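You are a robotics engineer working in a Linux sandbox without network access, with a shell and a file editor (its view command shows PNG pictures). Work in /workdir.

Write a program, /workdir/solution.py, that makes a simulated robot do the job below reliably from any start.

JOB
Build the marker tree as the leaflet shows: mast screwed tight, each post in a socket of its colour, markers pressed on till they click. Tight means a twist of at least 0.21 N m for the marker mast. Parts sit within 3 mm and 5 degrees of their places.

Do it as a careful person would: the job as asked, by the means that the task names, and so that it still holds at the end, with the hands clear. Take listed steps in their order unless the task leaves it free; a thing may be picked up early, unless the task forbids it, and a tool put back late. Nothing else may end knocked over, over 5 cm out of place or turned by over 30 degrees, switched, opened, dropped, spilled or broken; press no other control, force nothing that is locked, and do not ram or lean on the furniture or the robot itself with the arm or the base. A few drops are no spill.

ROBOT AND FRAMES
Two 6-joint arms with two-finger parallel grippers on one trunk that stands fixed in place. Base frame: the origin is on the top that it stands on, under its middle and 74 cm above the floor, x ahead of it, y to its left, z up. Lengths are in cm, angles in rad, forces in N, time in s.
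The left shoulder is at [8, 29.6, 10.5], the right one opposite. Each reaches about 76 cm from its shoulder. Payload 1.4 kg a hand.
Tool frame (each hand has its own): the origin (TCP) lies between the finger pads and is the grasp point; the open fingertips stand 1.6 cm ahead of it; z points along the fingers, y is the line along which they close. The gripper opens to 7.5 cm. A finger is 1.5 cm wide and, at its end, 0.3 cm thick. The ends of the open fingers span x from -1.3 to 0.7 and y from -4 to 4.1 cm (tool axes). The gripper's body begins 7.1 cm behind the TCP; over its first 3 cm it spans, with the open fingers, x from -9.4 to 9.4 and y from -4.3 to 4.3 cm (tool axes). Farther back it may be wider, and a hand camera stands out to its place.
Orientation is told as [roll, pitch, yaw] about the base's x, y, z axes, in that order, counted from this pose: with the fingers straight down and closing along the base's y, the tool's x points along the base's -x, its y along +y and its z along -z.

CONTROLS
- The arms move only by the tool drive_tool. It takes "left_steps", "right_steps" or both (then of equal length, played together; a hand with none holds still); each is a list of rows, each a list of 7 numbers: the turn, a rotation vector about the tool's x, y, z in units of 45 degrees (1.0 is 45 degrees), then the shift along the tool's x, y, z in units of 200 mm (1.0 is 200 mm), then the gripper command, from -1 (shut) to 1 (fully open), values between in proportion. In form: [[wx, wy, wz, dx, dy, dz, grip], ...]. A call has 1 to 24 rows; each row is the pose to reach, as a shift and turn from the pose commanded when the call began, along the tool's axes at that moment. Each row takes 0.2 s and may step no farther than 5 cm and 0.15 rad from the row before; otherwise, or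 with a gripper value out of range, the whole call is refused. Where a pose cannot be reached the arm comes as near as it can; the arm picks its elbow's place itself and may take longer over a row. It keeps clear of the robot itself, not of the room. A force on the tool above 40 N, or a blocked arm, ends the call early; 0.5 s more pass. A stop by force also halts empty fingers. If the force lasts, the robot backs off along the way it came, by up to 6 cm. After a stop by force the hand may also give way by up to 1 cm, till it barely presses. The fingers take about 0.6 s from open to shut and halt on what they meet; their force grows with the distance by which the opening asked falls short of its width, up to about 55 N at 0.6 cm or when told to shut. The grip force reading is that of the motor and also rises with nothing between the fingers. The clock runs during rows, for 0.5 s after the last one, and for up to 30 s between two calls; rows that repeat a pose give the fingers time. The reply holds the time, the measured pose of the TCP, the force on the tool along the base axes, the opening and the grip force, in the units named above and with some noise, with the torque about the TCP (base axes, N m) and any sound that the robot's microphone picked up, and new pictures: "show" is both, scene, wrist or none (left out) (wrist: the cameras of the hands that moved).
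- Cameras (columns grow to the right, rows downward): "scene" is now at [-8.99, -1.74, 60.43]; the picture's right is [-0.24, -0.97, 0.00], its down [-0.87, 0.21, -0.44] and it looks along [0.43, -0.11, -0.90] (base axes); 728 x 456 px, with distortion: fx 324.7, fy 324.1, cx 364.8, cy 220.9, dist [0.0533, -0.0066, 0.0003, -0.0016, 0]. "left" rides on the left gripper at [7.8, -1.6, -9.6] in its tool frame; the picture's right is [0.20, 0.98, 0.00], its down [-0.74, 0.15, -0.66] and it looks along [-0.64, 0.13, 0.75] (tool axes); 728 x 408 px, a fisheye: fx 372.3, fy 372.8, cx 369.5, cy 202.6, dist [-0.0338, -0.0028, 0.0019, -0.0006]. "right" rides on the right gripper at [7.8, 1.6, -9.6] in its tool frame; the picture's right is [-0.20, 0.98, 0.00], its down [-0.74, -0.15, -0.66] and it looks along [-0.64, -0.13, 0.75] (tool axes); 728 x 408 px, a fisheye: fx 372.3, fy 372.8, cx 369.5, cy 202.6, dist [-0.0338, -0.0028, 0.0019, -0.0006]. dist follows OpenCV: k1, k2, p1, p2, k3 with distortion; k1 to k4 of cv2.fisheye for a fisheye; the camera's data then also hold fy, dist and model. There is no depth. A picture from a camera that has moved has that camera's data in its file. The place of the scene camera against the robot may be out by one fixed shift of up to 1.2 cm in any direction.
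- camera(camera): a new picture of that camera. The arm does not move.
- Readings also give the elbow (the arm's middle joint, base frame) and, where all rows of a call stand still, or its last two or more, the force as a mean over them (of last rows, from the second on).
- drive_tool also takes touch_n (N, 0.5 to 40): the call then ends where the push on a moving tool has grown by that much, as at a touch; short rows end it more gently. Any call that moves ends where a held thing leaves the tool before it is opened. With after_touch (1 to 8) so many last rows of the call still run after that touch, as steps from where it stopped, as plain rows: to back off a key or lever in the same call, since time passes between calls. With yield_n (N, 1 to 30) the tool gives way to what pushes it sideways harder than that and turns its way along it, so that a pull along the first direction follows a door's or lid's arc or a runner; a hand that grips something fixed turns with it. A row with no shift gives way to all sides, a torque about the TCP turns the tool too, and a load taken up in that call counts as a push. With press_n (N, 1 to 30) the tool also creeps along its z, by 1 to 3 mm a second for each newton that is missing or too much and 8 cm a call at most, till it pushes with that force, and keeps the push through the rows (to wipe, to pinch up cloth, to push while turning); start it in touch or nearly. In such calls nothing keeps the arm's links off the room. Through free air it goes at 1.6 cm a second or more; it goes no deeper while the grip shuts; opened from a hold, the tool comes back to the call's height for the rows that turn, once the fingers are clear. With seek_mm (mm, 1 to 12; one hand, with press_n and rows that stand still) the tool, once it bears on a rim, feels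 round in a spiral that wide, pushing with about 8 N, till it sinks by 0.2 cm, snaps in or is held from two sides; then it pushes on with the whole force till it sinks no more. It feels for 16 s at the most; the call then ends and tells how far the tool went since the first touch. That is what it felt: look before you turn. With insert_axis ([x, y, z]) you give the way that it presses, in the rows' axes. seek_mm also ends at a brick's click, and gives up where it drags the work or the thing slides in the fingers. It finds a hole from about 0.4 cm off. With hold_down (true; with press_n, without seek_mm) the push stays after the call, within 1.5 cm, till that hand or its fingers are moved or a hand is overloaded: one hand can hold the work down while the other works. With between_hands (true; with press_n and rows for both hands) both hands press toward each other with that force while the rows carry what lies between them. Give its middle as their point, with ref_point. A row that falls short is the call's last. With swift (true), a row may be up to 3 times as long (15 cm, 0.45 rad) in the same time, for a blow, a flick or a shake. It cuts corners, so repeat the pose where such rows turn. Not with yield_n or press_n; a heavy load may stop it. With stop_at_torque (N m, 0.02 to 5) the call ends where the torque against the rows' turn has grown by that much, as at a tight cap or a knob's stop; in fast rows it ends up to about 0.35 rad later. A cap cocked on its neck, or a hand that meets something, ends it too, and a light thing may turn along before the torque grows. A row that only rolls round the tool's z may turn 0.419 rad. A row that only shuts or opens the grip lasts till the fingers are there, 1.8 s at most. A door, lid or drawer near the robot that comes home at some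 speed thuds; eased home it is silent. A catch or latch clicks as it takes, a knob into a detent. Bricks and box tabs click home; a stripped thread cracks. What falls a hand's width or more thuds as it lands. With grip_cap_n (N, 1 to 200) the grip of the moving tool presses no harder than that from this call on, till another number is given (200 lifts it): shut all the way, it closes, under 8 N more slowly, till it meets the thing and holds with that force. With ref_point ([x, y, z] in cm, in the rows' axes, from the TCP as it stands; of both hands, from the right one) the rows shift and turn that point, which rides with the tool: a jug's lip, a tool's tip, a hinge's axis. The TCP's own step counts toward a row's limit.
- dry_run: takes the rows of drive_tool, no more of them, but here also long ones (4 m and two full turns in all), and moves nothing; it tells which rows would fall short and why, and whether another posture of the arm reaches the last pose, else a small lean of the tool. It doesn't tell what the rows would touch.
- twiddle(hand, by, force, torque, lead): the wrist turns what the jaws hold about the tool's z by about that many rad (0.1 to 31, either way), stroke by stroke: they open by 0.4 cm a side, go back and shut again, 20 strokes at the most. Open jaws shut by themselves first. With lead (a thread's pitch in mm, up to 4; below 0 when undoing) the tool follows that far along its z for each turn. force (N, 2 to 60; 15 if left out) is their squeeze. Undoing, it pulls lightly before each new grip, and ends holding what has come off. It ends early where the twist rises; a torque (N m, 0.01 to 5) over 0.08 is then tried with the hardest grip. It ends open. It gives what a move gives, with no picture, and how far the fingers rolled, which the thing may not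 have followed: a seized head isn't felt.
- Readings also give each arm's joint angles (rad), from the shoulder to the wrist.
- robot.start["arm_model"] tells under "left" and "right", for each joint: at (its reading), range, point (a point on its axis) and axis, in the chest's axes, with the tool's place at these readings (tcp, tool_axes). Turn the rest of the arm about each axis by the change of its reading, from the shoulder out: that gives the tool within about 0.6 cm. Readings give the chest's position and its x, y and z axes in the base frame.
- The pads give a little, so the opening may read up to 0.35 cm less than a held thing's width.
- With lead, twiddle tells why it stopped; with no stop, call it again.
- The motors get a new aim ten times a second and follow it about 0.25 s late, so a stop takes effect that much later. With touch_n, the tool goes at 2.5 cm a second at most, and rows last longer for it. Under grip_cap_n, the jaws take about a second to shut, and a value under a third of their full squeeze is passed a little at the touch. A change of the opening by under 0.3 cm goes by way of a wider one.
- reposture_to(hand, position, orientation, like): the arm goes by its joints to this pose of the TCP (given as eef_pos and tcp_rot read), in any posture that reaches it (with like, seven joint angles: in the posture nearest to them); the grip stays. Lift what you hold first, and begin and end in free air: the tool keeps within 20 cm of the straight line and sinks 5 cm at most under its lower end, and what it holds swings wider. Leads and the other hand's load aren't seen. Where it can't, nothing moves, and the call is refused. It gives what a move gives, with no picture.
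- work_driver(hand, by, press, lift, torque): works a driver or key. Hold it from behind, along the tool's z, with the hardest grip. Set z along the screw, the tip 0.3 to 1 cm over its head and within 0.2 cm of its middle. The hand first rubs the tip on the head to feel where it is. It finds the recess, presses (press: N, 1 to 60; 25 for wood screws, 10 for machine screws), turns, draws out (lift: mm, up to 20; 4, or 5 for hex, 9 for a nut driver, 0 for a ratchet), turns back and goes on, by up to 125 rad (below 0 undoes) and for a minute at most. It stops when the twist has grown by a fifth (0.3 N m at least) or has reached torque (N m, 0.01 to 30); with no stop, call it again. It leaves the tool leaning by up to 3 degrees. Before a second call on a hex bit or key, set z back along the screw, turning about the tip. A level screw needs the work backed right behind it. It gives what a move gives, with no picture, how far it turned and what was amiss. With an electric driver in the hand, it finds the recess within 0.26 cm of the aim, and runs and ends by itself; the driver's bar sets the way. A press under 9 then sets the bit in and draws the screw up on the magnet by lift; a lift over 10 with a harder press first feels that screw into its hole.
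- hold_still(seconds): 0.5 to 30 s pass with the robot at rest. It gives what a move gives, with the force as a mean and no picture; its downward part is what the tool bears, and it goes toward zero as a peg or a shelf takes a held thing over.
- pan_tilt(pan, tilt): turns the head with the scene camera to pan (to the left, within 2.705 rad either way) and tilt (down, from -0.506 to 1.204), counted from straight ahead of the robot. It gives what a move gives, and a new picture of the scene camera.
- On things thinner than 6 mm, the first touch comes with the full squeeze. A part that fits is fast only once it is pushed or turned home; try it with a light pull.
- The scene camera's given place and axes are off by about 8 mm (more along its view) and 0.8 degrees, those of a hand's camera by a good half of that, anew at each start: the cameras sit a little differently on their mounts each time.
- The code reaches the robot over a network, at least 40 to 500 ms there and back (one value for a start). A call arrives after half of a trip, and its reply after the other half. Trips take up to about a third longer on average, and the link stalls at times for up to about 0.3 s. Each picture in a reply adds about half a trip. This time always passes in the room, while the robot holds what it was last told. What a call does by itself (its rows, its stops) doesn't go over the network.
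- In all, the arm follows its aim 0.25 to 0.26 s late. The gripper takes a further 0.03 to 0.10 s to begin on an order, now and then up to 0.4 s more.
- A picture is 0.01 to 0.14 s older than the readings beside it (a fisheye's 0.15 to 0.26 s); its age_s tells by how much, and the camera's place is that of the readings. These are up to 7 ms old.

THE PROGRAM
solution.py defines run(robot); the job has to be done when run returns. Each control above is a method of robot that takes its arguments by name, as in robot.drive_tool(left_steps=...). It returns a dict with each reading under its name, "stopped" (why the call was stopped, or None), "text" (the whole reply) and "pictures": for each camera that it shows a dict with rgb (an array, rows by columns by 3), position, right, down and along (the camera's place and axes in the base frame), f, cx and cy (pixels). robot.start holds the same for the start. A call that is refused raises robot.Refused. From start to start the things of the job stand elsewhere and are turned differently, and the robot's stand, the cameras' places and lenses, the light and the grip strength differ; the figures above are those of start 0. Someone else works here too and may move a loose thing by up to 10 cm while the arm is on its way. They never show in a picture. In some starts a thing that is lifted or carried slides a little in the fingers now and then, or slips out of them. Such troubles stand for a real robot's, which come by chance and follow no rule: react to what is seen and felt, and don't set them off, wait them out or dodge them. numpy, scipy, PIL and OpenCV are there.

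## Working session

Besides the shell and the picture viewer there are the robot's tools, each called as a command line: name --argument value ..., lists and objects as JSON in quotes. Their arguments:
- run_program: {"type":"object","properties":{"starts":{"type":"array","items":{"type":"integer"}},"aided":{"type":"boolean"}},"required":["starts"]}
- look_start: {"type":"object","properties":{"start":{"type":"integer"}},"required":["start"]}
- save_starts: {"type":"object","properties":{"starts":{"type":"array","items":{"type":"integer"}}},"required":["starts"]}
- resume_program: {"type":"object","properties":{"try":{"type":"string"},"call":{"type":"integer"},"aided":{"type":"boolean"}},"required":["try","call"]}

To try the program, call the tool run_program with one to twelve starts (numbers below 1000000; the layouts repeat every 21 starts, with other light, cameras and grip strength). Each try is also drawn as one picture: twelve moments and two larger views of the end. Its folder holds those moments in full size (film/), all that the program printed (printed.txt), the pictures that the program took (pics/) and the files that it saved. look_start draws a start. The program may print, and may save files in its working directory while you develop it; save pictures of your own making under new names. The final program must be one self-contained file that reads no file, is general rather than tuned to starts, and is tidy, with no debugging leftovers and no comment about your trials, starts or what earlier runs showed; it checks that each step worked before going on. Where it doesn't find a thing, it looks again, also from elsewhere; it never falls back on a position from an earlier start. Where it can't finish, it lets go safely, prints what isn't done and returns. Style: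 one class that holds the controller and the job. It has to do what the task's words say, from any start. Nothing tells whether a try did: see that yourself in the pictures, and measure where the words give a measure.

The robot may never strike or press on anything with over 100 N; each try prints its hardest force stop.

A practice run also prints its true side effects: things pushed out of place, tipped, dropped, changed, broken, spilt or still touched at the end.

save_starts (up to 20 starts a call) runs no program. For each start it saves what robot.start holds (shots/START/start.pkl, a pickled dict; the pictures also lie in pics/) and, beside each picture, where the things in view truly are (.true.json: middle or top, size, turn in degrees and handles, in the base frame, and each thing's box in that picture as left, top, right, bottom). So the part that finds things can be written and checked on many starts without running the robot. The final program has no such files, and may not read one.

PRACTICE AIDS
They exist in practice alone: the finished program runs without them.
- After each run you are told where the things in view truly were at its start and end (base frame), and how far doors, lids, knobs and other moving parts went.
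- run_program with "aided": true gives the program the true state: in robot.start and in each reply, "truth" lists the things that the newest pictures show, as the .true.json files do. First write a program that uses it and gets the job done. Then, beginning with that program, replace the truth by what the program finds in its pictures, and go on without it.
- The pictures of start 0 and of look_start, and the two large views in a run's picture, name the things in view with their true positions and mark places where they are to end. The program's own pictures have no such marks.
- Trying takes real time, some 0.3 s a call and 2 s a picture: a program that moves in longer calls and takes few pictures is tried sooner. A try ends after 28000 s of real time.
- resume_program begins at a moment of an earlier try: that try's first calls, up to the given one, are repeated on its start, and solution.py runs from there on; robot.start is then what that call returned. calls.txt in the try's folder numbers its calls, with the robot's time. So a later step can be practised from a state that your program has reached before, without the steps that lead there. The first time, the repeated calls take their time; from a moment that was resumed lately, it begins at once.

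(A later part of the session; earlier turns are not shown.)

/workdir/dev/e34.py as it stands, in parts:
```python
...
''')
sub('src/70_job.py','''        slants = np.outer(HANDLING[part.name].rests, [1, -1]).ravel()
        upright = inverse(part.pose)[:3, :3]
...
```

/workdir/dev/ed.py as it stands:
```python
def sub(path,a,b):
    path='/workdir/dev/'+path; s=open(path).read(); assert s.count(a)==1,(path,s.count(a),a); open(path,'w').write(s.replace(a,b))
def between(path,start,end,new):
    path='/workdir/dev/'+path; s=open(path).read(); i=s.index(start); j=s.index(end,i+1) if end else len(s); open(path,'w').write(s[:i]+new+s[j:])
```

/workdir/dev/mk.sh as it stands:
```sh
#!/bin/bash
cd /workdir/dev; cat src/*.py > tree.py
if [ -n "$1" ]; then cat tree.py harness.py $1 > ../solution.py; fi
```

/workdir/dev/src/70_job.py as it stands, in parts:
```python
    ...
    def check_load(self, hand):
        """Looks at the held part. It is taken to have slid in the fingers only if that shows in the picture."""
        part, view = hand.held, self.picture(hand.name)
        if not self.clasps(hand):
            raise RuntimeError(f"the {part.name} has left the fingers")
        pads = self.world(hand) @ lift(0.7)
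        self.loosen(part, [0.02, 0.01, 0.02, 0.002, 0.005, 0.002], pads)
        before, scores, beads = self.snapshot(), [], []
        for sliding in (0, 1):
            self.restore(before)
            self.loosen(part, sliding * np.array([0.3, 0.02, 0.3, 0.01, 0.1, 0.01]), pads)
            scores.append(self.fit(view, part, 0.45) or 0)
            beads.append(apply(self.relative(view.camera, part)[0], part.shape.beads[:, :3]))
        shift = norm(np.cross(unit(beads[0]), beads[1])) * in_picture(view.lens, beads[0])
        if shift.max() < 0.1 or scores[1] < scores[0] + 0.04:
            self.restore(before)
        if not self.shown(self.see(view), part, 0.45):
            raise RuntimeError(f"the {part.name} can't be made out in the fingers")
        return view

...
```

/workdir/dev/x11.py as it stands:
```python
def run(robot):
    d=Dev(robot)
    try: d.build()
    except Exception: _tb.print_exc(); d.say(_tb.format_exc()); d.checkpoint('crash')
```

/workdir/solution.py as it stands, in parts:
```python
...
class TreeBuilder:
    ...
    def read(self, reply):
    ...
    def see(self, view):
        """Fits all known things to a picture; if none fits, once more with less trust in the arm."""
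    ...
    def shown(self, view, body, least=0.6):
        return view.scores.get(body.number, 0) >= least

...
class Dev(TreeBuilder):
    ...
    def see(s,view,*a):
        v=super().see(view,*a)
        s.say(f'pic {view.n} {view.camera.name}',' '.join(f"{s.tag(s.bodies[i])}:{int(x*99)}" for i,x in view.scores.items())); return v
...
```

```bash
cd /workdir/dev; python - <<'E'
from ed import *
sub('src/70_job.py','''        if not self.shown(self.see(view), part, 0.45):
            raise RuntimeError(f"the {part.name} can't be made out in the fingers")''','''        if self.see(view).scores.get(part.number, 1) < 0.45:
            raise RuntimeError(f"the {part.name} can't be made out in the fingers")''')
E
./mk.sh x11.py; python -c "import ast;ast.parse(open('../solution.py').read())"
```

```text
(no output)
```

run_program --starts '[71,72,80,69,73,74,77,79,81,83,63,67]' --aided true

```text
start 71: the program ran to its end; ended at 1282 s after 548 calls; force stops 0; side effects: none; picture: runs/031_start71/film.png
truly, at the start (base frame, cm): marker spider middle [29.0, 29.3, 1.0], turned -6.0 degrees; clamp collar middle [10.1, 13.2, 0.5], turned -105.0 degrees; red post middle [29.0, -0.7, 3.5], turned -90.0 degrees; blue post middle [29.0, -20.3, 5.6], turned -90.0 degrees; yellow post middle [29.0, -10.5, 4.5], turned -90.0 degrees; red post middle [29.0, -15.4, 3.5], turned -90.0 degrees; blue post middle [29.0, -5.6, 5.6], turned -90.0 degrees; yellow post middle [29.0, -25.2, 4.5], turned -90.0 degrees; marker mast middle [13.9, 52.4, 5.4], turned 53.0 degrees; small marker middle [25.1, 17.7, 0.9], turned 171.0 degrees; small marker middle [38.2, -9.2, 1.0], turned -166.0 degrees; small marker middle [15.6, -5.5, 1.0], turned -33.0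 degrees; small marker middle [40.9, -28.3, 1.0], turned -86.0 degrees; small marker middle [42.4, -21.9, 1.0], turned 125.0 degrees; small marker middle [14.8, 17.4, 1.0], turned -131.0 degrees; large marker middle [20.9, 57.9, 1.5], turned -22.0 degrees
truly, at the end (base frame, cm): marker spider middle [26.8, 11.6, 3.3], turned -90.0 degrees; clamp collar middle [26.8, 12.5, 4.0], turned -101.0 degrees; red post middle [26.8, 4.1, 5.6], turned -114.0 degrees; blue post middle [20.0, 16.7, 7.8], turned -31.0 degrees; yellow post middle [33.7, 16.2, 6.6], turned -55.0 degrees; red post middle [26.5, 19.1, 5.7], turned -30.0 degrees; blue post middle [32.1, 9.7, 7.7], turned -71.0 degrees; yellow post middle [21.8, 9.4, 6.7], turned 19.0 degrees; marker mast middle [26.8, 12.5, 9.8], turned -149.0 degrees; small marker middle [26.8, 4.1, 8.7], turned 54.0 degrees; small marker middle [21.8, 9.4, 10.7], turned -131.0 degrees; small marker middle [33.7, 16.2, 10.7], turned 11.0 degrees; small marker middle [20.0, 16.7, 12.9], turned -8.0 degrees; small marker middle [32.1, 9.7, 12.9], turned 165.0 degrees; small marker middle [26.5, 19.1, 8.7], turned -30.0 degrees; large marker middle [26.8, 12.5, 16.0], turned -113.0 degrees
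survey 76s 
The marker tree is built.
end 1282s calls 548 pics 138 hitches 0

start 72: the program ran to its end; ended at 1156 s after 505 calls; force stops 0; side effects: none; picture: runs/031_start72/film.png
truly, at the start (base frame, cm): marker spider middle [27.2, 2.8, 1.0], turned -1.0 degrees; clamp collar middle [16.3, 27.1, 0.5], turned 122.0 degrees; red post middle [29.0, -30.7, 3.5], turned -90.0 degrees; blue post middle [29.0, -50.3, 5.6], turned -90.0 degrees; yellow post middle [29.0, -40.5, 4.5], turned -90.0 degrees; red post middle [29.0, -45.4, 3.5], turned -90.0 degrees; blue post middle [29.0, -35.6, 5.6], turned -90.0 degrees; yellow post middle [29.0, -55.2, 4.5], turned -90.0 degrees; marker mast middle [5.2, 6.8, 5.4], turned 171.0 degrees; small marker middle [34.8, -22.0, 1.0], turned -68.0 degrees; small marker middle [39.6, -38.3, 1.0], turned 64.0 degrees; small marker middle [16.5, -54.3, 0.9], turned 88.0 degrees; small marker middle [39.6, -47.8, 1.0], turned 105.0 degrees; small marker middle [8.3, -12.5, 1.0], turned -2.0 degrees; small marker middle [36.3, -30.3, 1.0], turned -113.0 degrees; large marker middle [28.8, 19.7, 1.5], turned -50.0 degrees
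truly, at the end (base frame, cm): marker spider middle [26.8, -18.4, 3.3], turned -90.0 degrees; clamp collar middle [26.7, -17.5, 4.0], turned -93.0 degrees; red post middle [26.8, -25.9, 5.6], turned -120.0 degrees; blue post middle [20.0, -13.3, 7.7], turned -30.0 degrees; yellow post middle [33.7, -13.9, 6.6], turned -21.0 degrees; red post middle [26.4, -10.9, 5.6], turned -41.0 degrees; blue post middle [32.1, -20.4, 7.7], turned -6.0 degrees; yellow post middle [21.9, -20.6, 6.6], turned -70.0 degrees; marker mast middle [26.8, -17.5, 9.8], turned -156.0 degrees; small marker middle [26.8, -25.9, 8.7], turned -110.0 degrees; small marker middle [21.9, -20.6, 10.7], turned 104.0 degrees; small marker middle [20.0, -13.3, 12.9], turned 72.0 degrees; small marker middle [32.1, -20.4, 12.9], turned 144.0 degrees; small marker middle [33.7, -13.9, 10.7], turned -23.0 degrees; small marker middle [26.4, -10.9, 8.7], turned -57.0 degrees; large marker middle [26.8, -17.5, 16.0], turned -91.0 degrees
survey 72s 
[346] grasp: the small marker isn't where it was
The marker tree is built.
end 1156s calls 505 pics 135 hitches 1

start 80: the program ran to its end; ended at 1293 s after 533 calls; force stops 0; side effects: none; picture: runs/031_start80/film.png
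truly, at the start (base frame, cm): marker spider middle [13.5, -14.2, 1.0], turned 153.0 degrees; clamp collar middle [26.2, 8.6, 0.5], turned 45.0 degrees; red post middle [42.2, -29.5, 3.5], turned -45.0 degrees; blue post middle [56.1, -43.4, 5.6], turned -45.0 degrees; yellow post middle [49.2, -36.5, 4.5], turned -45.0 degrees; red post middle [52.6, -39.9, 3.5], turned -45.0 degrees; blue post middle [45.7, -33.0, 5.6], turned -45.0 degrees; yellow post middle [59.6, -46.8, 4.5], turned -45.0 degrees; marker mast middle [40.9, -6.1, 5.4], turned -135.0 degrees; small marker middle [44.9, -37.6, 1.6], turned -122.0 degrees; small marker middle [39.3, -21.4, 1.0], turned 75.0 degrees; small marker middle [39.3, -42.6, 1.0], turned 135.0 degrees; small marker middle [19.3, -40.0, 1.0], turned -115.0 degrees; small marker middle [43.3, -46.5, 1.0], turned -78.0 degrees; small marker middle [22.5, -27.9, 1.0], turned 114.0 degrees; large marker middle [15.9, 3.1, 1.5], turned 153.0 degrees
truly, at the end (base frame, cm): marker spider middle [32.0, -22.3, 3.3], turned -45.0 degrees; clamp collar middle [31.3, -21.7, 4.0], turned -3.0 degrees; red post middle [37.2, -27.7, 5.7], turned -66.0 degrees; blue post middle [23.5, -23.5, 7.8], turned -36.0 degrees; yellow post middle [33.6, -14.3, 6.6], turned 5.0 degrees; red post middle [26.4, -17.3, 5.7], turned 10.0 degrees; blue post middle [37.1, -20.0, 7.8], turned 50.0 degrees; yellow post middle [29.9, -27.4, 6.7], turned -81.0 degrees; marker mast middle [31.3, -21.7, 9.8], turned 88.0 degrees; small marker middle [33.6, -14.3, 10.7], turned -79.0 degrees; small marker middle [37.2, -27.7, 8.7], turned 35.0 degrees; small marker middle [37.1, -20.0, 12.9], turned 168.0 degrees; small marker middle [29.9, -27.4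, 10.7], turned -42.0 degrees; small marker middle [23.5, -23.5, 12.9], turned -112.0 degrees; small marker middle [26.4, -17.3, 8.7], turned -163.0 degrees; large marker middle [31.3, -21.7, 16.0], turned 115.0 degrees
survey 94s 
[483] grasp: the small marker isn't where it was
The marker tree is built.
end 1293s calls 533 pics 134 hitches 1

start 69: the program ran to its end; ended at 1281 s after 518 calls; force stops 0; side effects: none; picture: runs/031_start69/film.png
truly, at the start (base frame, cm): marker spider middle [45.1, 41.5, 1.0], turned 9.0 degrees; clamp collar middle [16.0, 29.0, 0.5], turned 163.0 degrees; red post middle [29.0, -0.7, 3.5], turned -90.0 degrees; blue post middle [29.0, -20.3, 5.6], turned -90.0 degrees; yellow post middle [29.0, -10.5, 4.5], turned -90.0 degrees; red post middle [29.0, -15.4, 3.5], turned -90.0 degrees; blue post middle [29.0, -5.6, 5.6], turned -90.0 degrees; yellow post middle [29.0, -25.2, 4.5], turned -90.0 degrees; marker mast middle [11.5, 42.4, 5.4], turned 101.0 degrees; small marker middle [38.9, -19.2, 1.0], turned -150.0 degrees; small marker middle [44.2, 4.1, 1.0], turned 85.0 degrees; small marker middle [30.1, -36.8, 1.0], turned 149.0 degrees; small marker middle [18.4, 13.4, 1.0], turned -32.0 degrees; small marker middle [24.4, -4.3, 1.6], turned -77.0 degrees; small marker middle [17.4, -17.4, 1.0], turned 105.0 degrees; large marker middle [30.4, 27.8, 1.5], turned 143.0 degrees
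truly, at the end (base frame, cm): marker spider middle [26.8, 11.6, 3.3], turned -90.0 degrees; clamp collar middle [26.8, 12.5, 4.0], turned 134.0 degrees; red post middle [26.7, 4.1, 5.7], turned -110.0 degrees; blue post middle [20.0, 16.8, 7.8], turned -30.0 degrees; yellow post middle [33.7, 16.2, 6.6], turned -39.0 degrees; red post middle [26.5, 19.1, 5.7], turned -33.0 degrees; blue post middle [32.1, 9.7, 7.8], turned -70.0 degrees; yellow post middle [21.8, 9.4, 6.7], turned 19.0 degrees; marker mast middle [26.8, 12.5, 9.8], turned -80.0 degrees; small marker middle [32.1, 9.7, 12.9], turned -114.0 degrees; small marker middle [33.7, 16.2, 10.7], turned 109.0 degrees; small marker middle [20.0, 16.8, 12.9], turned -107.0 degrees; small marker middle [26.7, 4.1, 8.7], turned 78.0 degrees; small marker middle [26.5, 19.1, 8.7], turned -18.0 degrees; small marker middle [21.8, 9.4, 10.7], turned 137.0 degrees; large marker middle [26.8, 12.5, 16.0], turned 90.0 degrees
survey 84s 
The marker tree is built.
end 1281s calls 518 pics 127 hitches 0

start 73: the program ran to its end; ended at 1319 s after 534 calls; force stops 0; side effects: none; picture: runs/031_start73/film.png
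truly, at the start (base frame, cm): marker spider middle [25.3, 29.8, 1.0], turned 173.0 degrees; clamp collar middle [26.8, 53.7, 0.5], turned -19.0 degrees; red post middle [29.0, -0.7, 3.5], turned -90.0 degrees; blue post middle [29.0, -20.3, 5.6], turned -90.0 degrees; yellow post middle [29.0, -10.5, 4.5], turned -90.0 degrees; red post middle [29.0, -15.4, 3.5], turned -90.0 degrees; blue post middle [29.0, -5.6, 5.6], turned -90.0 degrees; yellow post middle [29.0, -25.2, 4.5], turned -90.0 degrees; marker mast middle [22.7, 46.4, 6.0], turned -75.0 degrees; small marker middle [40.3, 20.2, 1.0], turned 40.0 degrees; small marker middle [20.8, -27.7, 1.0], turned 20.0 degrees; small marker middle [9.5, 18.2, 1.0], turned -94.0 degrees; small marker middle [5.2, -12.9, 1.0], turned 15.0 degrees; small marker middle [16.8, 10.0, 1.0], turned 163.0 degrees; small marker middle [38.1, 0.0, 1.0], turned 39.0 degrees; large marker middle [15.0, 43.9, 1.5], turned -144.0 degrees
truly, at the end (base frame, cm): marker spider middle [26.9, 11.6, 3.3], turned -90.0 degrees; clamp collar middle [26.7, 12.5, 4.0], turned -79.0 degrees; red post middle [26.8, 4.1, 5.7], turned -115.0 degrees; blue post middle [20.0, 16.7, 7.8], turned -30.0 degrees; yellow post middle [33.7, 16.2, 6.7], turned -40.0 degrees; red post middle [26.4, 19.1, 5.7], turned -33.0 degrees; blue post middle [32.1, 9.7, 7.8], turned -70.0 degrees; yellow post middle [21.9, 9.4, 6.7], turned 20.0 degrees; marker mast middle [26.8, 12.5, 9.8], turned 162.0 degrees; small marker middle [26.4, 19.1, 8.7], turned 48.0 degrees; small marker middle [20.0, 16.7, 12.9], turned 19.0 degrees; small marker middle [21.9, 9.4, 10.7], turned 38.0 degrees; small marker middle [32.1, 9.7, 12.9], turned 97.0 degrees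; small marker middle [26.8, 4.1, 8.7], turned 75.0 degrees; small marker middle [33.7, 16.2, 10.7], turned 20.0 degrees; large marker middle [26.8, 12.5, 16.0], turned 81.0 degrees
survey 77s 
[413] grasp: the right arm stopped short: out of reach
[421] grasp: the right arm stopped short: out of reach
The marker tree is built.
end 1319s calls 534 pics 130 hitches 2

start 74: the program ran to its end; ended at 1081 s after 436 calls; force stops 0; side effects: none; picture: runs/031_start74/film.png
truly, at the start (base frame, cm): marker spider middle [22.7, -18.7, 1.0], turned 78.0 degrees; clamp collar middle [24.1, 5.5, 0.5], turned -86.0 degrees; red post middle [42.2, -29.5, 3.5], turned -45.0 degrees; blue post middle [56.1, -43.4, 5.6], turned -45.0 degrees; yellow post middle [49.2, -36.5, 4.5], turned -45.0 degrees; red post middle [52.6, -39.9, 3.5], turned -45.0 degrees; blue post middle [45.7, -33.0, 5.6], turned -45.0 degrees; yellow post middle [59.6, -46.8, 4.5], turned -45.0 degrees; marker mast middle [4.3, 13.6, 5.4], turned 64.0 degrees; small marker middle [40.4, -21.8, 1.0], turned 66.0 degrees; small marker middle [34.6, -52.1, 1.0], turned 127.0 degrees; small marker middle [69.6, -33.8, 1.0], turned 6.0 degrees; small marker middle [68.2, -43.7, 1.0], turned 54.0 degrees; small marker middle [33.5, -6.4, 1.0], turned -8.0 degrees; small marker middle [46.8, -19.2, 1.0], turned 1.0 degrees; large marker middle [3.6, -13.4, 1.5], turned -27.0 degrees
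truly, at the end (base frame, cm): marker spider middle [32.0, -22.3, 3.3], turned -45.0 degrees; clamp collar middle [31.3, -21.7, 4.0], turned -130.0 degrees; red post middle [37.3, -27.7, 5.7], turned -74.0 degrees; blue post middle [23.5, -23.4, 7.8], turned -36.0 degrees; yellow post middle [33.6, -14.2, 6.6], turned -1.0 degrees; red post middle [26.4, -17.3, 5.7], turned 4.0 degrees; blue post middle [37.1, -19.9, 7.7], turned 45.0 degrees; yellow post middle [30.0, -27.3, 6.7], turned -80.0 degrees; marker mast middle [31.3, -21.7, 9.8], turned -136.0 degrees; small marker middle [37.3, -27.7, 8.7], turned 143.0 degrees; small marker middle [30.0, -27.3, 10.7], turned 163.0 degrees; small marker middle [75.8, -41.2, 1.0], turned 5.0 degrees; small marker middle [68.2, -43.7, 1.0], turned 54.0 degrees; small marker middle [26.4, -17.3, 8.7], turned -13.0 degrees; small marker middle [33.6, -14.2, 10.7], turned 59.0 degrees; large marker middle [3.6, -13.4, 1.5], turned -27.0 degrees
survey 77s 
[402] grasp: the small marker isn't where it was
[408] mount: no way to grasp the small marker
[410] mount: no way to grasp the small marker
[413] mount: no way to grasp the small marker
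[416] mount: no way to grasp the small marker
[419] mount: no way to grasp the small marker
[421] mount: no way to grasp the small marker
[423] mount: no way to grasp the small marker
[425] mount: no way to grasp the small marker
[427] mount: no way to grasp the small marker
[429] mount: no way to grasp the small marker
[431] mount: no way to grasp the small marker
[433] mount: no way to grasp the small marker
Stopped: no way to grasp the small marker. Not done: small marker, small marker, large marker
end 1081s calls 436 pics 120 hitches 13

start 77: the program ran to its end; ended at 1274 s after 487 calls; force stops 0; side effects: none; picture: runs/031_start77/film.png
truly, at the start (base frame, cm): marker spider middle [19.4, -7.7, 1.0], turned -39.0 degrees; clamp collar middle [14.8, -31.9, 0.5], turned -120.0 degrees; red post middle [42.2, -29.5, 3.5], turned -45.0 degrees; blue post middle [56.1, -43.4, 5.6], turned -45.0 degrees; yellow post middle [49.2, -36.5, 4.5], turned -45.0 degrees; red post middle [52.6, -39.9, 3.5], turned -45.0 degrees; blue post middle [45.7, -33.0, 5.6], turned -45.0 degrees; yellow post middle [59.6, -46.8, 4.5], turned -45.0 degrees; marker mast middle [36.4, -13.1, 5.4], turned 28.0 degrees; small marker middle [54.9, -28.8, 1.0], turned 115.0 degrees; small marker middle [40.1, -54.9, 1.0], turned 35.0 degrees; small marker middle [62.1, -42.4, 1.0], turned 146.0 degrees; small marker middle [56.5, -34.3, 1.0], turned 85.0 degrees; small marker middle [37.9, -27.9, 1.0], turned 109.0 degrees; small marker middle [66.0, -37.5, 1.0], turned 52.0 degrees; large marker middle [1.5, -11.7, 1.5], turned 177.0 degrees
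truly, at the end (base frame, cm): marker spider middle [32.0, -22.3, 3.3], turned -45.0 degrees; clamp collar middle [31.4, -21.8, 4.0], turned -121.0 degrees; red post middle [37.2, -27.7, 5.7], turned -70.0 degrees; blue post middle [23.5, -23.6, 7.8], turned -40.0 degrees; yellow post middle [33.6, -14.3, 6.6], turned 0.0 degrees; red post middle [26.4, -17.3, 5.6], turned 5.0 degrees; blue post middle [37.1, -19.9, 7.7], turned 45.0 degrees; yellow post middle [30.0, -27.4, 6.7], turned -85.0 degrees; marker mast middle [31.3, -21.7, 9.8], turned -53.0 degrees; small marker middle [26.4, -17.3, 8.7], turned 155.0 degrees; small marker middle [30.0, -27.4, 10.7], turned 82.0 degrees; small marker middle [37.1, -19.9, 12.9], turned 168.0 degrees; small marker middle [33.6, -14.3, 10.7], turned 125.0 degrees; small marker middle [37.2, -27.7, 8.7], turned 144.0 degrees; small marker middle [23.5, -23.6, 12.9], turned 38.0 degrees; large marker middle [31.3, -21.7, 16.0], turned 29.0 degrees
survey 80s 
The marker tree is built.
end 1274s calls 487 pics 131 hitches 0

start 79: the program ran to its end; ended at 413 s after 129 calls; force stops 0; side effects: none; picture: runs/031_start79/film.png
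truly, at the start (base frame, cm): marker spider middle [27.3, -6.0, 1.0], turned 157.0 degrees; clamp collar middle [10.0, -18.8, 0.5], turned -95.0 degrees; red post middle [24.0, -35.7, 3.5], turned -90.0 degrees; blue post middle [24.0, -55.3, 5.6], turned -90.0 degrees; yellow post middle [24.0, -45.5, 4.5], turned -90.0 degrees; red post middle [24.0, -50.4, 3.5], turned -90.0 degrees; blue post middle [24.0, -40.6, 5.6], turned -90.0 degrees; yellow post middle [24.0, -60.2, 4.5], turned -90.0 degrees; marker mast middle [12.8, -0.5, 5.4], turned -153.0 degrees; small marker middle [18.8, -46.1, 1.6], turned 133.0 degrees; small marker middle [30.5, -20.5, 1.0], turned -127.0 degrees; small marker middle [30.9, -29.9, 1.0], turned -159.0 degrees; small marker middle [12.0, -66.7, 1.0], turned 30.0 degrees; small marker middle [36.7, -52.8, 1.0], turned -169.0 degrees; large marker middle [14.5, 12.9, 1.5], turned -73.0 degrees; leaflet middle [53.7, -33.9, 13.3], turned -84.0 degrees
truly, at the end (base frame, cm): marker spider middle [21.8, -23.4, 3.4], turned -90.0 degrees; clamp collar middle [11.7, -24.6, 0.5], turned -89.0 degrees; red post middle [24.0, -35.7, 3.5], turned -90.0 degrees; blue post middle [24.0, -55.3, 5.6], turned -90.0 degrees; yellow post middle [24.0, -45.5, 4.5], turned -90.0 degrees; red post middle [24.0, -50.4, 3.5], turned -90.0 degrees; blue post middle [24.0, -40.6, 5.6], turned -90.0 degrees; yellow post middle [24.0, -60.2, 4.5], turned -90.0 degrees; marker mast middle [12.8, -0.5, 5.4], turned -153.0 degrees; small marker middle [18.8, -46.1, 1.6], turned 133.0 degrees; small marker middle [15.0, -31.8, 1.0], turned 101.0 degrees; small marker middle [4.0, -55.4, 1.0], turned 116.0 degrees; small marker middle [30.9, -29.9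, 1.0], turned -159.0 degrees; small marker middle [12.0, -66.7, 1.0], turned 30.0 degrees; small marker middle [36.7, -52.8, 1.0], turned -169.0 degrees; large marker middle [14.5, 12.9, 1.5], turned -73.0 degrees
survey 84s 
[34] grasp: the collar isn't where it was
[89] confirm: the collar isn't where it should be
[96] mount: no way to grasp the collar
[98] mount: no way to grasp the collar
[101] mount: no way to grasp the collar
[104] mount: no way to grasp the collar
[107] mount: no way to grasp the collar
[110] mount: no way to grasp the collar
[114] mount: no way to grasp the collar
[118] mount: no way to grasp the collar
[120] mount: no way to grasp the collar
[122] mount: no way to grasp the collar
[124] mount: no way to grasp the collar
[127] mount: no way to grasp the collar
Stopped: no way to grasp the collar. Not done: collar, mast, red post, red post, yellow post, yellow post, blue post, blue post, small marker, small marker, small marker, small marker, small marker, small marker, large marker
end 413s calls 129 pics 43 hitches 14

start 81: the program ran to its end; ended at 1268 s after 524 calls; force stops 0; side effects: none; picture: runs/031_start81/film.png
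truly, at the start (base frame, cm): marker spider middle [16.8, -8.2, 1.0], turned 70.0 degrees; clamp collar middle [34.7, 3.6, 0.5], turned 56.0 degrees; red post middle [29.0, -30.7, 3.5], turned -90.0 degrees; blue post middle [29.0, -50.3, 5.6], turned -90.0 degrees; yellow post middle [29.0, -40.5, 4.5], turned -90.0 degrees; red post middle [29.0, -45.4, 3.5], turned -90.0 degrees; blue post middle [29.0, -35.6, 5.6], turned -90.0 degrees; yellow post middle [29.0, -55.2, 4.5], turned -90.0 degrees; marker mast middle [2.8, 11.4, 5.4], turned -73.0 degrees; small marker middle [34.0, -19.4, 1.0], turned -120.0 degrees; small marker middle [37.6, -61.2, 1.0], turned -32.0 degrees; small marker middle [38.5, -12.4, 1.0], turned 54.0 degrees; small marker middle [17.1, -21.7, 1.0], turned 60.0 degrees; small marker middle [11.5, -24.0, 1.0], turned 118.0 degrees; small marker middle [24.7, -49.0, 1.6], turned -30.0 degrees; large marker middle [18.9, 24.1, 1.5], turned 47.0 degrees
truly, at the end (base frame, cm): marker spider middle [26.8, -18.4, 3.3], turned -90.0 degrees; clamp collar middle [26.8, -17.5, 4.0], turned 44.0 degrees; red post middle [26.8, -25.9, 5.7], turned -85.0 degrees; blue post middle [20.0, -13.3, 7.8], turned -21.0 degrees; yellow post middle [33.7, -13.9, 6.6], turned -20.0 degrees; red post middle [26.4, -10.9, 5.6], turned -31.0 degrees; blue post middle [32.1, -20.3, 7.8], turned -10.0 degrees; yellow post middle [21.9, -20.6, 6.7], turned -69.0 degrees; marker mast middle [26.8, -17.5, 9.8], turned -82.0 degrees; small marker middle [26.8, -25.9, 8.7], turned -121.0 degrees; small marker middle [20.0, -13.3, 12.9], turned 55.0 degrees; small marker middle [33.7, -13.9, 10.7], turned 98.0 degrees; small marker middle [26.4, -10.9,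 8.7], turned 51.0 degrees; small marker middle [21.9, -20.6, 10.7], turned -119.0 degrees; small marker middle [32.1, -20.3, 12.9], turned 5.0 degrees; large marker middle [26.8, -17.5, 16.0], turned -4.0 degrees
survey 82s 
[96] grasp: the collar isn't where it was
The marker tree is built.
end 1268s calls 524 pics 135 hitches 1

start 83: the program ran to its end; ended at 1212 s after 509 calls; force stops 0; side effects: none; picture: runs/031_start83/film.png
truly, at the start (base frame, cm): marker spider middle [30.3, 38.8, 1.0], turned 171.0 degrees; clamp collar middle [42.5, 26.6, 0.5], turned -148.0 degrees; red post middle [20.0, 7.2, 3.5], turned -135.0 degrees; blue post middle [6.1, -6.6, 5.6], turned -135.0 degrees; yellow post middle [13.0, 0.3, 4.5], turned -135.0 degrees; red post middle [9.6, -3.1, 3.5], turned -135.0 degrees; blue post middle [16.5, 3.8, 5.6], turned -135.0 degrees; yellow post middle [2.7, -10.1, 4.5], turned -135.0 degrees; marker mast middle [65.7, 41.7, 5.4], turned 83.0 degrees; small marker middle [17.8, 18.2, 1.0], turned -155.0 degrees; small marker middle [23.3, -1.3, 1.0], turned 85.0 degrees; small marker middle [32.5, 12.2, 1.0], turned 42.0 degrees; small marker middle [12.3, 9.0, 1.6], turned 16.0 degrees; small marker middle [34.8, 21.5, 1.0], turned 88.0 degrees; small marker middle [-0.2, -20.0, 1.0], turned -138.0 degrees; large marker middle [52.7, 22.8, 1.5], turned 44.0 degrees
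truly, at the end (base frame, cm): marker spider middle [27.2, 17.5, 3.3], turned -135.0 degrees; clamp collar middle [27.7, 18.1, 4.0], turned 177.0 degrees; red post middle [21.8, 12.2, 5.7], turned -134.0 degrees; blue post middle [26.0, 26.0, 7.8], turned 9.0 degrees; yellow post middle [35.2, 15.9, 6.7], turned -31.0 degrees; red post middle [32.2, 23.1, 5.7], turned -45.0 degrees; blue post middle [29.5, 12.4, 7.8], turned -154.0 degrees; yellow post middle [22.1, 19.5, 6.7], turned -104.0 degrees; marker mast middle [27.8, 18.2, 9.8], turned 132.0 degrees; small marker middle [35.2, 15.9, 10.7], turned 165.0 degrees; small marker middle [29.5, 12.4, 12.9], turned 105.0 degrees; small marker middle [21.8, 12.2, 8.7], turned -87.0 degrees; small marker middle [22.1, 19.5, 10.7], turned 92.0 degrees; small marker middle [32.2, 23.1, 8.7], turned 81.0 degrees; small marker middle [26.0, 26.0, 12.9], turned -79.0 degrees; large marker middle [27.8, 18.2, 16.0], turned 22.0 degrees
survey 76s 
The marker tree is built.
end 1212s calls 509 pics 129 hitches 0

start 63: the program ran to its end; ended at 1309 s after 516 calls; force stops 0; side effects: none; picture: runs/031_start63/film.png
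truly, at the start (base frame, cm): marker spider middle [31.8, -9.6, 1.0], turned -13.0 degrees; clamp collar middle [13.0, 17.6, 0.5], turned 51.0 degrees; red post middle [42.2, -29.5, 3.5], turned -45.0 degrees; blue post middle [56.1, -43.4, 5.6], turned -45.0 degrees; yellow post middle [49.2, -36.5, 4.5], turned -45.0 degrees; red post middle [52.6, -39.9, 3.5], turned -45.0 degrees; blue post middle [45.7, -33.0, 5.6], turned -45.0 degrees; yellow post middle [59.6, -46.8, 4.5], turned -45.0 degrees; marker mast middle [-6.3, 5.3, 5.4], turned 177.0 degrees; small marker middle [40.3, -22.9, 1.0], turned -103.0 degrees; small marker middle [51.9, -14.1, 1.0], turned -179.0 degrees; small marker middle [26.5, -24.8, 1.0], turned -142.0 degrees; small marker middle [29.0, -31.1, 1.0], turned 56.0 degrees; small marker middle [62.2, -30.2, 1.0], turned 127.0 degrees; small marker middle [27.0, -36.4, 1.0], turned -41.0 degrees; large marker middle [17.6, 1.7, 1.5], turned -28.0 degrees
truly, at the end (base frame, cm): marker spider middle [32.0, -22.3, 3.3], turned -45.0 degrees; clamp collar middle [31.3, -21.7, 4.0], turned 39.0 degrees; red post middle [37.2, -27.6, 5.7], turned -70.0 degrees; blue post middle [23.5, -23.5, 7.8], turned -34.0 degrees; yellow post middle [33.6, -14.2, 6.6], turned 0.0 degrees; red post middle [26.4, -17.3, 5.7], turned 5.0 degrees; blue post middle [37.0, -19.9, 7.7], turned 51.0 degrees; yellow post middle [30.0, -27.4, 6.7], turned -78.0 degrees; marker mast middle [31.3, -21.7, 9.8], turned 19.0 degrees; small marker middle [26.4, -17.3, 8.7], turned -20.0 degrees; small marker middle [37.0, -19.9, 12.9], turned 156.0 degrees; small marker middle [37.2, -27.6, 8.7], turned 175.0 degrees; small marker middle [33.6, -14.2, 10.7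], turned 29.0 degrees; small marker middle [23.5, -23.5, 12.9], turned 178.0 degrees; small marker middle [30.0, -27.4, 10.7], turned -16.0 degrees; large marker middle [31.3, -21.7, 16.0], turned -81.0 degrees
survey 145s 
[97] grasp: the collar isn't where it was
The marker tree is built.
end 1309s calls 516 pics 141 hitches 1

start 67: the program ran to its end; ended at 1347 s after 550 calls; force stops 0; side effects: none; picture: runs/031_start67/film.png
truly, at the start (base frame, cm): marker spider middle [28.2, 20.8, 1.0], turned 66.0 degrees; clamp collar middle [6.2, 14.2, 0.5], turned -120.0 degrees; red post middle [24.0, -15.7, 3.5], turned -90.0 degrees; blue post middle [24.0, -35.3, 5.6], turned -90.0 degrees; yellow post middle [24.0, -25.5, 4.5], turned -90.0 degrees; red post middle [24.0, -30.4, 3.5], turned -90.0 degrees; blue post middle [24.0, -20.6, 5.6], turned -90.0 degrees; yellow post middle [24.0, -40.2, 4.5], turned -90.0 degrees; marker mast middle [13.9, 40.1, 5.4], turned 65.0 degrees; small marker middle [32.6, -1.7, 1.0], turned 73.0 degrees; small marker middle [12.7, -7.4, 1.0], turned 96.0 degrees; small marker middle [19.5, -21.6, 1.6], turned 40.0 degrees; small marker middle [34.3, -49.3, 1.0], turned 0.0 degrees; small marker middle [32.0, -7.2, 1.0], turned -132.0 degrees; small marker middle [29.1, -11.9, 1.0], turned 33.0 degrees; large marker middle [23.8, 40.5, 1.5], turned -35.0 degrees
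truly, at the end (base frame, cm): marker spider middle [21.8, -3.4, 3.3], turned -90.0 degrees; clamp collar middle [21.8, -2.5, 4.0], turned -133.0 degrees; red post middle [21.8, -10.9, 5.7], turned -115.0 degrees; blue post middle [15.0, 1.7, 7.8], turned 30.0 degrees; yellow post middle [28.6, 1.2, 6.7], turned -25.0 degrees; red post middle [21.4, 4.1, 5.7], turned -85.0 degrees; blue post middle [27.0, -5.3, 7.8], turned -16.0 degrees; yellow post middle [16.9, -5.6, 6.7], turned 80.0 degrees; marker mast middle [21.8, -2.5, 9.8], turned 77.0 degrees; small marker middle [21.4, 4.1, 8.7], turned 63.0 degrees; small marker middle [21.8, -10.9, 8.7], turned 158.0 degrees; small marker middle [27.0, -5.3, 12.9], turned 45.0 degrees; small marker middle [15.0, 1.7, 12.9], turned 98.0 degrees; small marker middle [28.6, 1.2, 10.7], turned -127.0 degrees; small marker middle [16.9, -5.6, 10.7], turned 65.0 degrees; large marker middle [21.8, -2.5, 16.0], turned -154.0 degrees
survey 90s 
[46] travel: the left arm stopped short: stopped in row 13 (left hand): the held thing left the tool; the commanded pose is now the measured one
The marker tree is built.
end 1347s calls 550 pics 132 hitches 1
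```

```bash
cd /workdir/dev; sed -n 128,164p src/20_models.py; grep -n "JOINT_LOW\|JOINT_HIGH\|^SAG\|STIFFNESS\|BACKLASH" src/10_geometry.py; grep -n "^def links" -A52 src/10_geometry.py
```

```text
SHUNNED = [*COLUMN.solids, ball("robot", 8, (-11, 0, 59)),
           *(box("robot", 2.4, 9.6, y - 10.2, y + 10.2, 0, 6.7) for y in (-30, 30))]


def finger_shape(width):
    solids = []
    for side in (-1, 1):
        cuts = [(x0, x1, *sorted(side * (width / 2 + np.array(ys))), z) for z, x0, x1, *ys in FINGER_SECTIONS]
        solids += [prism("black", cuts[1], cuts[0]), prism("black", cuts[2], cuts[1])]
    reach = max(width / 2 + 2.7, 4.3)
    return shape(*solids, box("robot", -9.4, 0.7, -reach, reach, -9, -5.6))


def finger_beads(width):
    rows = [chain((-0.53, width / 2 + 0.14, FINGER_TIP - 0.02, 0.02), (0.64, width / 2 + 0.14, FINGER_TIP - 0.02, 0.02), 2)]
    for z in (1.25, 0.65, 0, -0.7, -1.5, -2.5, -3.6, -4.9):
        x0, x1, inner, outer = (np.interp(-z, -FINGER_SECTIONS[:, 0], c) for c in FINGER_SECTIONS[:, 1:].T)
        y, radius = (width + inner + outer) / 2, (outer - inner) / 2 + 0.06
        rows.append(chain((x0 + radius, y, z, radius), (x1 - radius, y, z, radius), 3 if z > 0.3 else 5))
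    return np.vstack(rows + [row * [1, -1, 1, 1] for row in rows])


def hand_beads(side, width):
    """The gripper's body and camera, in the tool's axes."""
    reach = max(width / 2 + 2.7, 4.3) - 1.5
    rail = [chain((x, -reach, -7.4, 1.8), (x, reach, -7.4, 1.8), 5) for x in (-0.9, -3.4, -5.9, -8.3)]
    return np.vstack(rail + [chain((-4.4, 0, -10, 3.4), (-4.4, 0, -16.6, 3.6), 4),
                             chain((0, 0, -10.5, 1.5), (5.5, 1.1 * side, -11, 1.5), 4),
                             [(8.6, 1.8 * side, -10.5, 2.4)]])


LINK_BEADS = {  # by link, in its own axes
    0: np.array([(1, 0, -1, 6.2)]),
    1: np.vstack([chain((0, 0, 5, 4.3), (0, 0, 22, 4.3), 5), [(0, 0, 26.4, 5.2)]]),
    2: np.vstack([chain((-4, 0, 3, 5), (-6, 0, 20, 3.8), 6), [(-6, 0, 24.5, 4.3), (-6, 0, -1.5, 4.5)]]),
    3: np.array([(0, 0, 4, 3.8), (-4.2, 0, 7.4, 3.4), (-6.8, 0, 7.2, 3.4), (-4.5, 0, 3, 3.2)]),
}
87:JOINT_LOW = np.array([-2.583, -1.536, 0.035, -1.536, 0.035, -2.059])
88:JOINT_HIGH = np.array([3.019, 2.059, 3.054, 1.536, 3.107, 2.059])
89:STIFFNESS = np.array([8000, 8000, 8000, 1000, 1000, 1000])  # N cm per rad
90:BACKLASH = np.array([0.0017, 0, 0, 0, 0.001, 0.0004])
91:SAG = np.array([0.007, -0.001, 0.015, 0.0105])
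146:    room = np.minimum(q - JOINT_LOW, JOINT_HIGH - q).min(-1)
95:def links(side, q):
96-    """Poses of the six links and of the tool; side is 1 for the right arm and -1 for the left."""
97-    origins = [(6, -30 * side, 10.5), (2, 0, 0), (0, 0, 26.4), (-6, 0, 24.5), (0, 0, 7.4), (0, 0, 0)]
98-    angles = q - [0, 0, 0, 0, np.pi / 2, 0]
99-    poses = [np.eye(4)]
100-    for joint, (origin, axis) in enumerate(zip(origins, joint_axes(side))):
101-        poses.append(poses[-1] @ frame(origin, angles[..., joint, None] * axis))
102-    return poses[1:] + [poses[-1] @ frame(WRIST_TO_TCP)]
103-
104-
105-def joint_axes(side):
106-    return np.array([(0, 0, side), (0, 1, 0), (0, 1, 0), (0, 1, 0), (side, 0, 0), (0, 0, side)], float)
107-
108-
109-def joint_twists(side, q):
110-    """How each joint moves space: columns of velocity at the origin and rate of turn."""
111-    poses = np.array(links(side, q)[:6])
112-    axes = np.einsum("jab,jb->ja", poses[:, :3, :3], joint_axes(side))
113-    return np.hstack([np.cross(poses[:, :3, 3], axes), axes]).T
114-
115-
116-def solve_arm(side, tool):
117-    """Joint angles for a tool pose (or poses); NaN where it is too far."""
118-    wrist = tool[..., :3, 3] - tool[..., :3, :3] @ WRIST_TO_TCP - [6, -30 * side, 10.5]
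119-    heading = np.arctan2(wrist[..., 1], wrist[..., 0])
120-    rest = spin(-heading) @ tool
121-    pitch = np.arctan2(rest[..., 0, 2], rest[..., 2, 2]) % (2 * np.pi)
122-    bend = -np.arcsin(np.clip(rest[..., 1, 2], -1, 1))
123-    roll = np.arctan2(rest[..., 1, 0], rest[..., 1, 1])
124-    out = np.hypot(wrist[..., 0], wrist[..., 1]) - 2 - 7.4 * np.sin(pitch)
125-    high = wrist[..., 2] - 7.4 * np.cos(pitch)
126-    upper, lower = 26.4, np.hypot(6, 24.5)
127-    cosine = (out ** 2 + high ** 2 - upper ** 2 - lower ** 2) / (2 * upper * lower)
128-    elbow = np.arccos(np.where(abs(cosine) < 1, cosine, np.nan))
129-    q2 = np.arctan2(out, high) - np.arctan2(lower * np.sin(elbow), upper + lower * cosine)
130-    q3 = elbow + np.arctan2(6, 24.5)
131-    return np.stack([side * heading, q2, q3, pitch - q2 - q3, np.pi / 2 + side * bend, side * roll], -1)
132-
133-
134-def error_terms(q):
135-    """Maps six joint offsets, four sags and six passing errors to the errors of the joints."""
136-    pitch = np.cumsum(q[..., 1:4], -1) - [0, 0.24, 0]
137-    load = np.concatenate([np.sin(pitch), np.cos(q[..., 4:5])], -1)
138-    same = np.broadcast_to(np.eye(6), q.shape[:-1] + (6, 6))
139-    return np.concatenate([same, np.eye(6)[:, 1:5] * load[..., None, :], same], -1)
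140-
141-
142-def joint_room(q):
143-    """Angle left to the nearest joint limit, stretched elbow or wrist over the shoulder."""
144-    pitch = np.cumsum(q[..., 1:4], -1)
145-    out = 2 + np.sin(pitch) @ [26.4, 24.5, 7.4] - 6 * np.cos(pitch[..., 1])
146-    room = np.minimum(q - JOINT_LOW, JOINT_HIGH - q).min(-1)
147-    room = np.minimum.reduce([room, (q[..., 2] - 0.45) / 2, (out - 7) / 20, 1.3 - abs(q[..., 4] - np.pi / 2)])
```

```bash
cd /workdir/dev; cat src/60_survey.py
```

```text
    # ------------------------------------------------------------ looking around

    def look(self, hand):
        return self.see(self.picture(hand.name))

    def missing(self):
        order = [self.rack, self.base, self.spider, self.leaflet, self.block, self.mast, self.collar, *self.markers]
        return [body for body in order + [post for post in self.posts if post.fallen] if not body.known]

    def look_over(self, view):
        """Takes in a picture of the table at large."""
        self.see(view)
        self.note_table(view)
        for body in self.missing():
            if not any(other.name == body.name and not other.known for other in self.bodies[:body.number]):
                if self.find(view, body) and body in (self.rack, self.block):
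                    for part in self.parts:
                        if part.known and part.parent is None and self.ground(self.middle(part)) > self.world(part)[2, 3] + 0.3:
                            self.try_pose(view, part, self.rest_of(part, part.pose))
        if self.rack.known:
            normal = self.world(self.rack)[:3, 1]
            self.wall = Record(normal=normal, offset=np.max(self.cells[self.on_table] @ normal) - 1)
        return view

    def pan(self, pan, tilt_down):
        return self.view_of("scene", self.call("pan_tilt", pan=pan, tilt=tilt_down)["pictures"]["scene"])

    def folded(self, hand, heading):
        """A posture with the hand drawn in, above all that stands on the table."""
        tool = frame((6, -30 * hand.side, 0), (0, 0, heading)) @ frame((24, 0, 20), (0, -0.25, 0)) @ DOWN
        return solve_arm(hand.side, tool)

    def park(self, hand, shunned=None):
        """Folds the arm and turns it away from the middle and from some beads, as far as there is room."""
        postures = np.array([self.folded(hand, -hand.side * heading) for heading in np.arange(1.2, -1.5, -0.2)])
        merit = np.minimum(self.gaps(hand, postures, 7.5, load=hand.held, alone=True).min(1), 2.5) * 10
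        if shunned is not None:
            beads = np.concatenate(self.arm_beads(hand, postures, 7.5)[2:5], 1)
            apart = norm(beads[:, :, None, :3] - shunned[:, :3]) - beads[..., 3:] - shunned[:, 3]
            merit += np.minimum(apart.min((1, 2)), 6)
        goal = postures[np.argmax(merit)]
        if self.span(hand.q, goal) > 3:
            self.travel(hand, goal)

    def go(self, hand, goal):
        """Takes one arm to a posture, with the other one out of its way."""
        self.park(self.other(hand), np.vstack(self.arm_beads(hand, goal, hand.width)))
        self.travel(hand, goal)

    def viewpoints(self, hand, count=500):
        """Random postures that are well clear of everything, and the camera's pose at each."""
        draw = self.random.uniform
        heading, reach = draw(-2.2, 2.6, count) * hand.side, draw(16, 52, count)
        places = np.c_[6 + reach * np.cos(heading), reach * np.sin(heading) - 30 * hand.side, draw(14, 24, count)]
        tools = frame(places) @ spin(heading) @ frame(turn=draw([-0.5, -0.7, 0], [0.5, 0.2, 0], (count, 3)))
        q = self.joints_for(hand, tools @ spin(draw(-1.9, 1.9, count)) @ DOWN)
        q = q[joint_room(q) > 0.06]
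        beads = np.concatenate(self.arm_beads(hand, q, 7.5)[3:5], 1)
        home = norm(beads[..., :2] - hand.home[:2, 3]) < 32
        q = q[((self.inside_table(beads) > 2) | home).all(1) & (self.gaps(hand, q, 7.5).min(1) > 2.5)]
        return q, self.tool_at(hand, q) @ hand.camera.pose

    def best_view(self, hands, points, weights, tried):
        """The hand and posture from which the most weight of points should be seen."""
        best = 0, None, None
        for hand in hands:
            q, cameras = self.viewpoints(hand)
            if len(q) == 0:
                continue
            seen = apply(inverse(cameras), points)
            pixels = project(hand.camera.lens, seen)
            visible = in_picture(hand.camera.lens, seen, 25) & (pixels[..., 1] < 160 + 0.5 * abs(pixels[..., 0] - 365))
            visible &= norm(seen) < 2.5 * cameras[:, None, 2, 3]
            other = self.other(hand)
            for index, eye in enumerate(cameras[:, :3, 3]):
                visible[index] &= self.arm_hit(other, eye, unit(points - eye)) > norm(points - eye) - 1
                for body in (self.stand, *self.feet):
                    back = inverse(self.world(body))
                    start, ends = apply(back, eye)[0], apply(back, points)
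                    for solid in body.shape.solids:
                        visible[index] &= first_hit(solid, start, unit(ends - start)) > norm(ends - start) - 1
            merits = (visible * self.chance(norm(seen))) @ weights
            for arm, posture in tried:
                if arm is hand:
                    merits *= 1 - 0.9 * np.exp(-norm((q - posture) * [0.7, 1, 1, 1.5, 1.5, 0.7]) ** 2)
            if merits.max() > best[0]:
                best = merits.max(), hand, q[merits.argmax()]
        return best[1:]

    def take_best_view(self, hands, points, weights, tried):
        hand, posture = self.best_view(hands, points, weights, tried)
        if hand is None:
            return None
        tried.append((hand, posture))
        try:
            self.travel(hand, posture)
        except RuntimeError:
            return None
        return self.picture(hand.name)

    def wake(self):
        """Takes in the first pictures and lifts both hands."""
        for name, picture in self.robot.start["pictures"].items():
            view = self.view_of(name, picture)
            if name != "scene":
                self.see(view)
        for hand in self.hands:
            with suppress(RuntimeError):
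                self.sync(hand)
                self.play(hand, self.paced(hand, hand.command, self.folded(hand, hand.side * hand.q[0]), 3.5))

    def survey(self):
        """Finds everything on the table, and learns the errors of both arms from what their cameras see."""
        for pan in (0.0, 0.6, -0.6):
            self.look_over(self.pan(pan, 1.1))
        self.floor, tried, scores = 11, [], []
        for hand in self.hands:
            self.park(self.other(hand))
            marks = np.vstack([apply(self.world(body), body.shape.beads[::3, :3])
                               for body in (self.base, self.rack, self.spider) if body.known] or [self.cells[::20]])
            for _ in range(4):
                view = self.take_best_view([hand], marks, np.ones(len(marks)), tried)
                if view is not None:
                    scores.append(self.look_over(view).scores.get(self.base.number) if self.base.known else None)
        self.search([body for body in self.missing() if body is not self.block])
        scores = [score for score in scores if score is not None]
        if not scores:
            raise RuntimeError("the base needs a closer look")
        if np.median(scores) < 0.55:
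            self.decoys.append(self.middle(self.base))
            self.base.known = False
            raise RuntimeError("the base isn't where it seemed")

    def search(self, wanted):
        """Looks till the wanted things are known: with the scene camera, and from wherever most is yet to be seen."""
        tried = []
        for attempt in range(60):
            self.floor = 0 if self.mast.known and self.rack.known else 11
            if all(body.known for body in wanted):
                return
            if attempt % 12 == 8:
                self.decoys, self.unseen = [], np.sqrt(self.unseen + 0.01)
                for body in wanted:
                    body.fallen = True
            near = cdist(self.cells, [hand.home[:3, 3] for hand in self.hands]).min(1)
            chosen = np.flatnonzero((self.inside_table(self.cells) > -4) & (near < 70))
            places = self.cells[self.random.choice(chosen, 600, p=self.unseen[chosen] / self.unseen[chosen].sum())]
            if attempt % 4 == 0:
                for hand in self.hands:
                    self.park(hand)
                bearing = np.median(np.arctan2(places[:, 1], places[:, 0] + 25))
                self.look_over(self.pan(bearing + self.random.uniform(-0.3, 0.3), 1.1))
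                continue
            view = self.take_best_view(self.hands, places, np.ones(len(places)), tried)
            if view is not None:
                self.look_over(view)
        raise LookupError("not found: " + ", ".join(body.name for body in wanted if not body.known))

    def lose(self, part):
        """Gives up a part's place; it is then looked for near that place first."""
        place = self.world(part)[:3, 3]
        self.unseen = 0.003 + np.exp(-(norm((self.cells - place)[:, :2]) / 14) ** 2)
        self.put(part, None, frame(place), np.zeros(6))
        part.known, part.fallen, part.foot = False, True, np.zeros(len(MARKER_RESTS))
```

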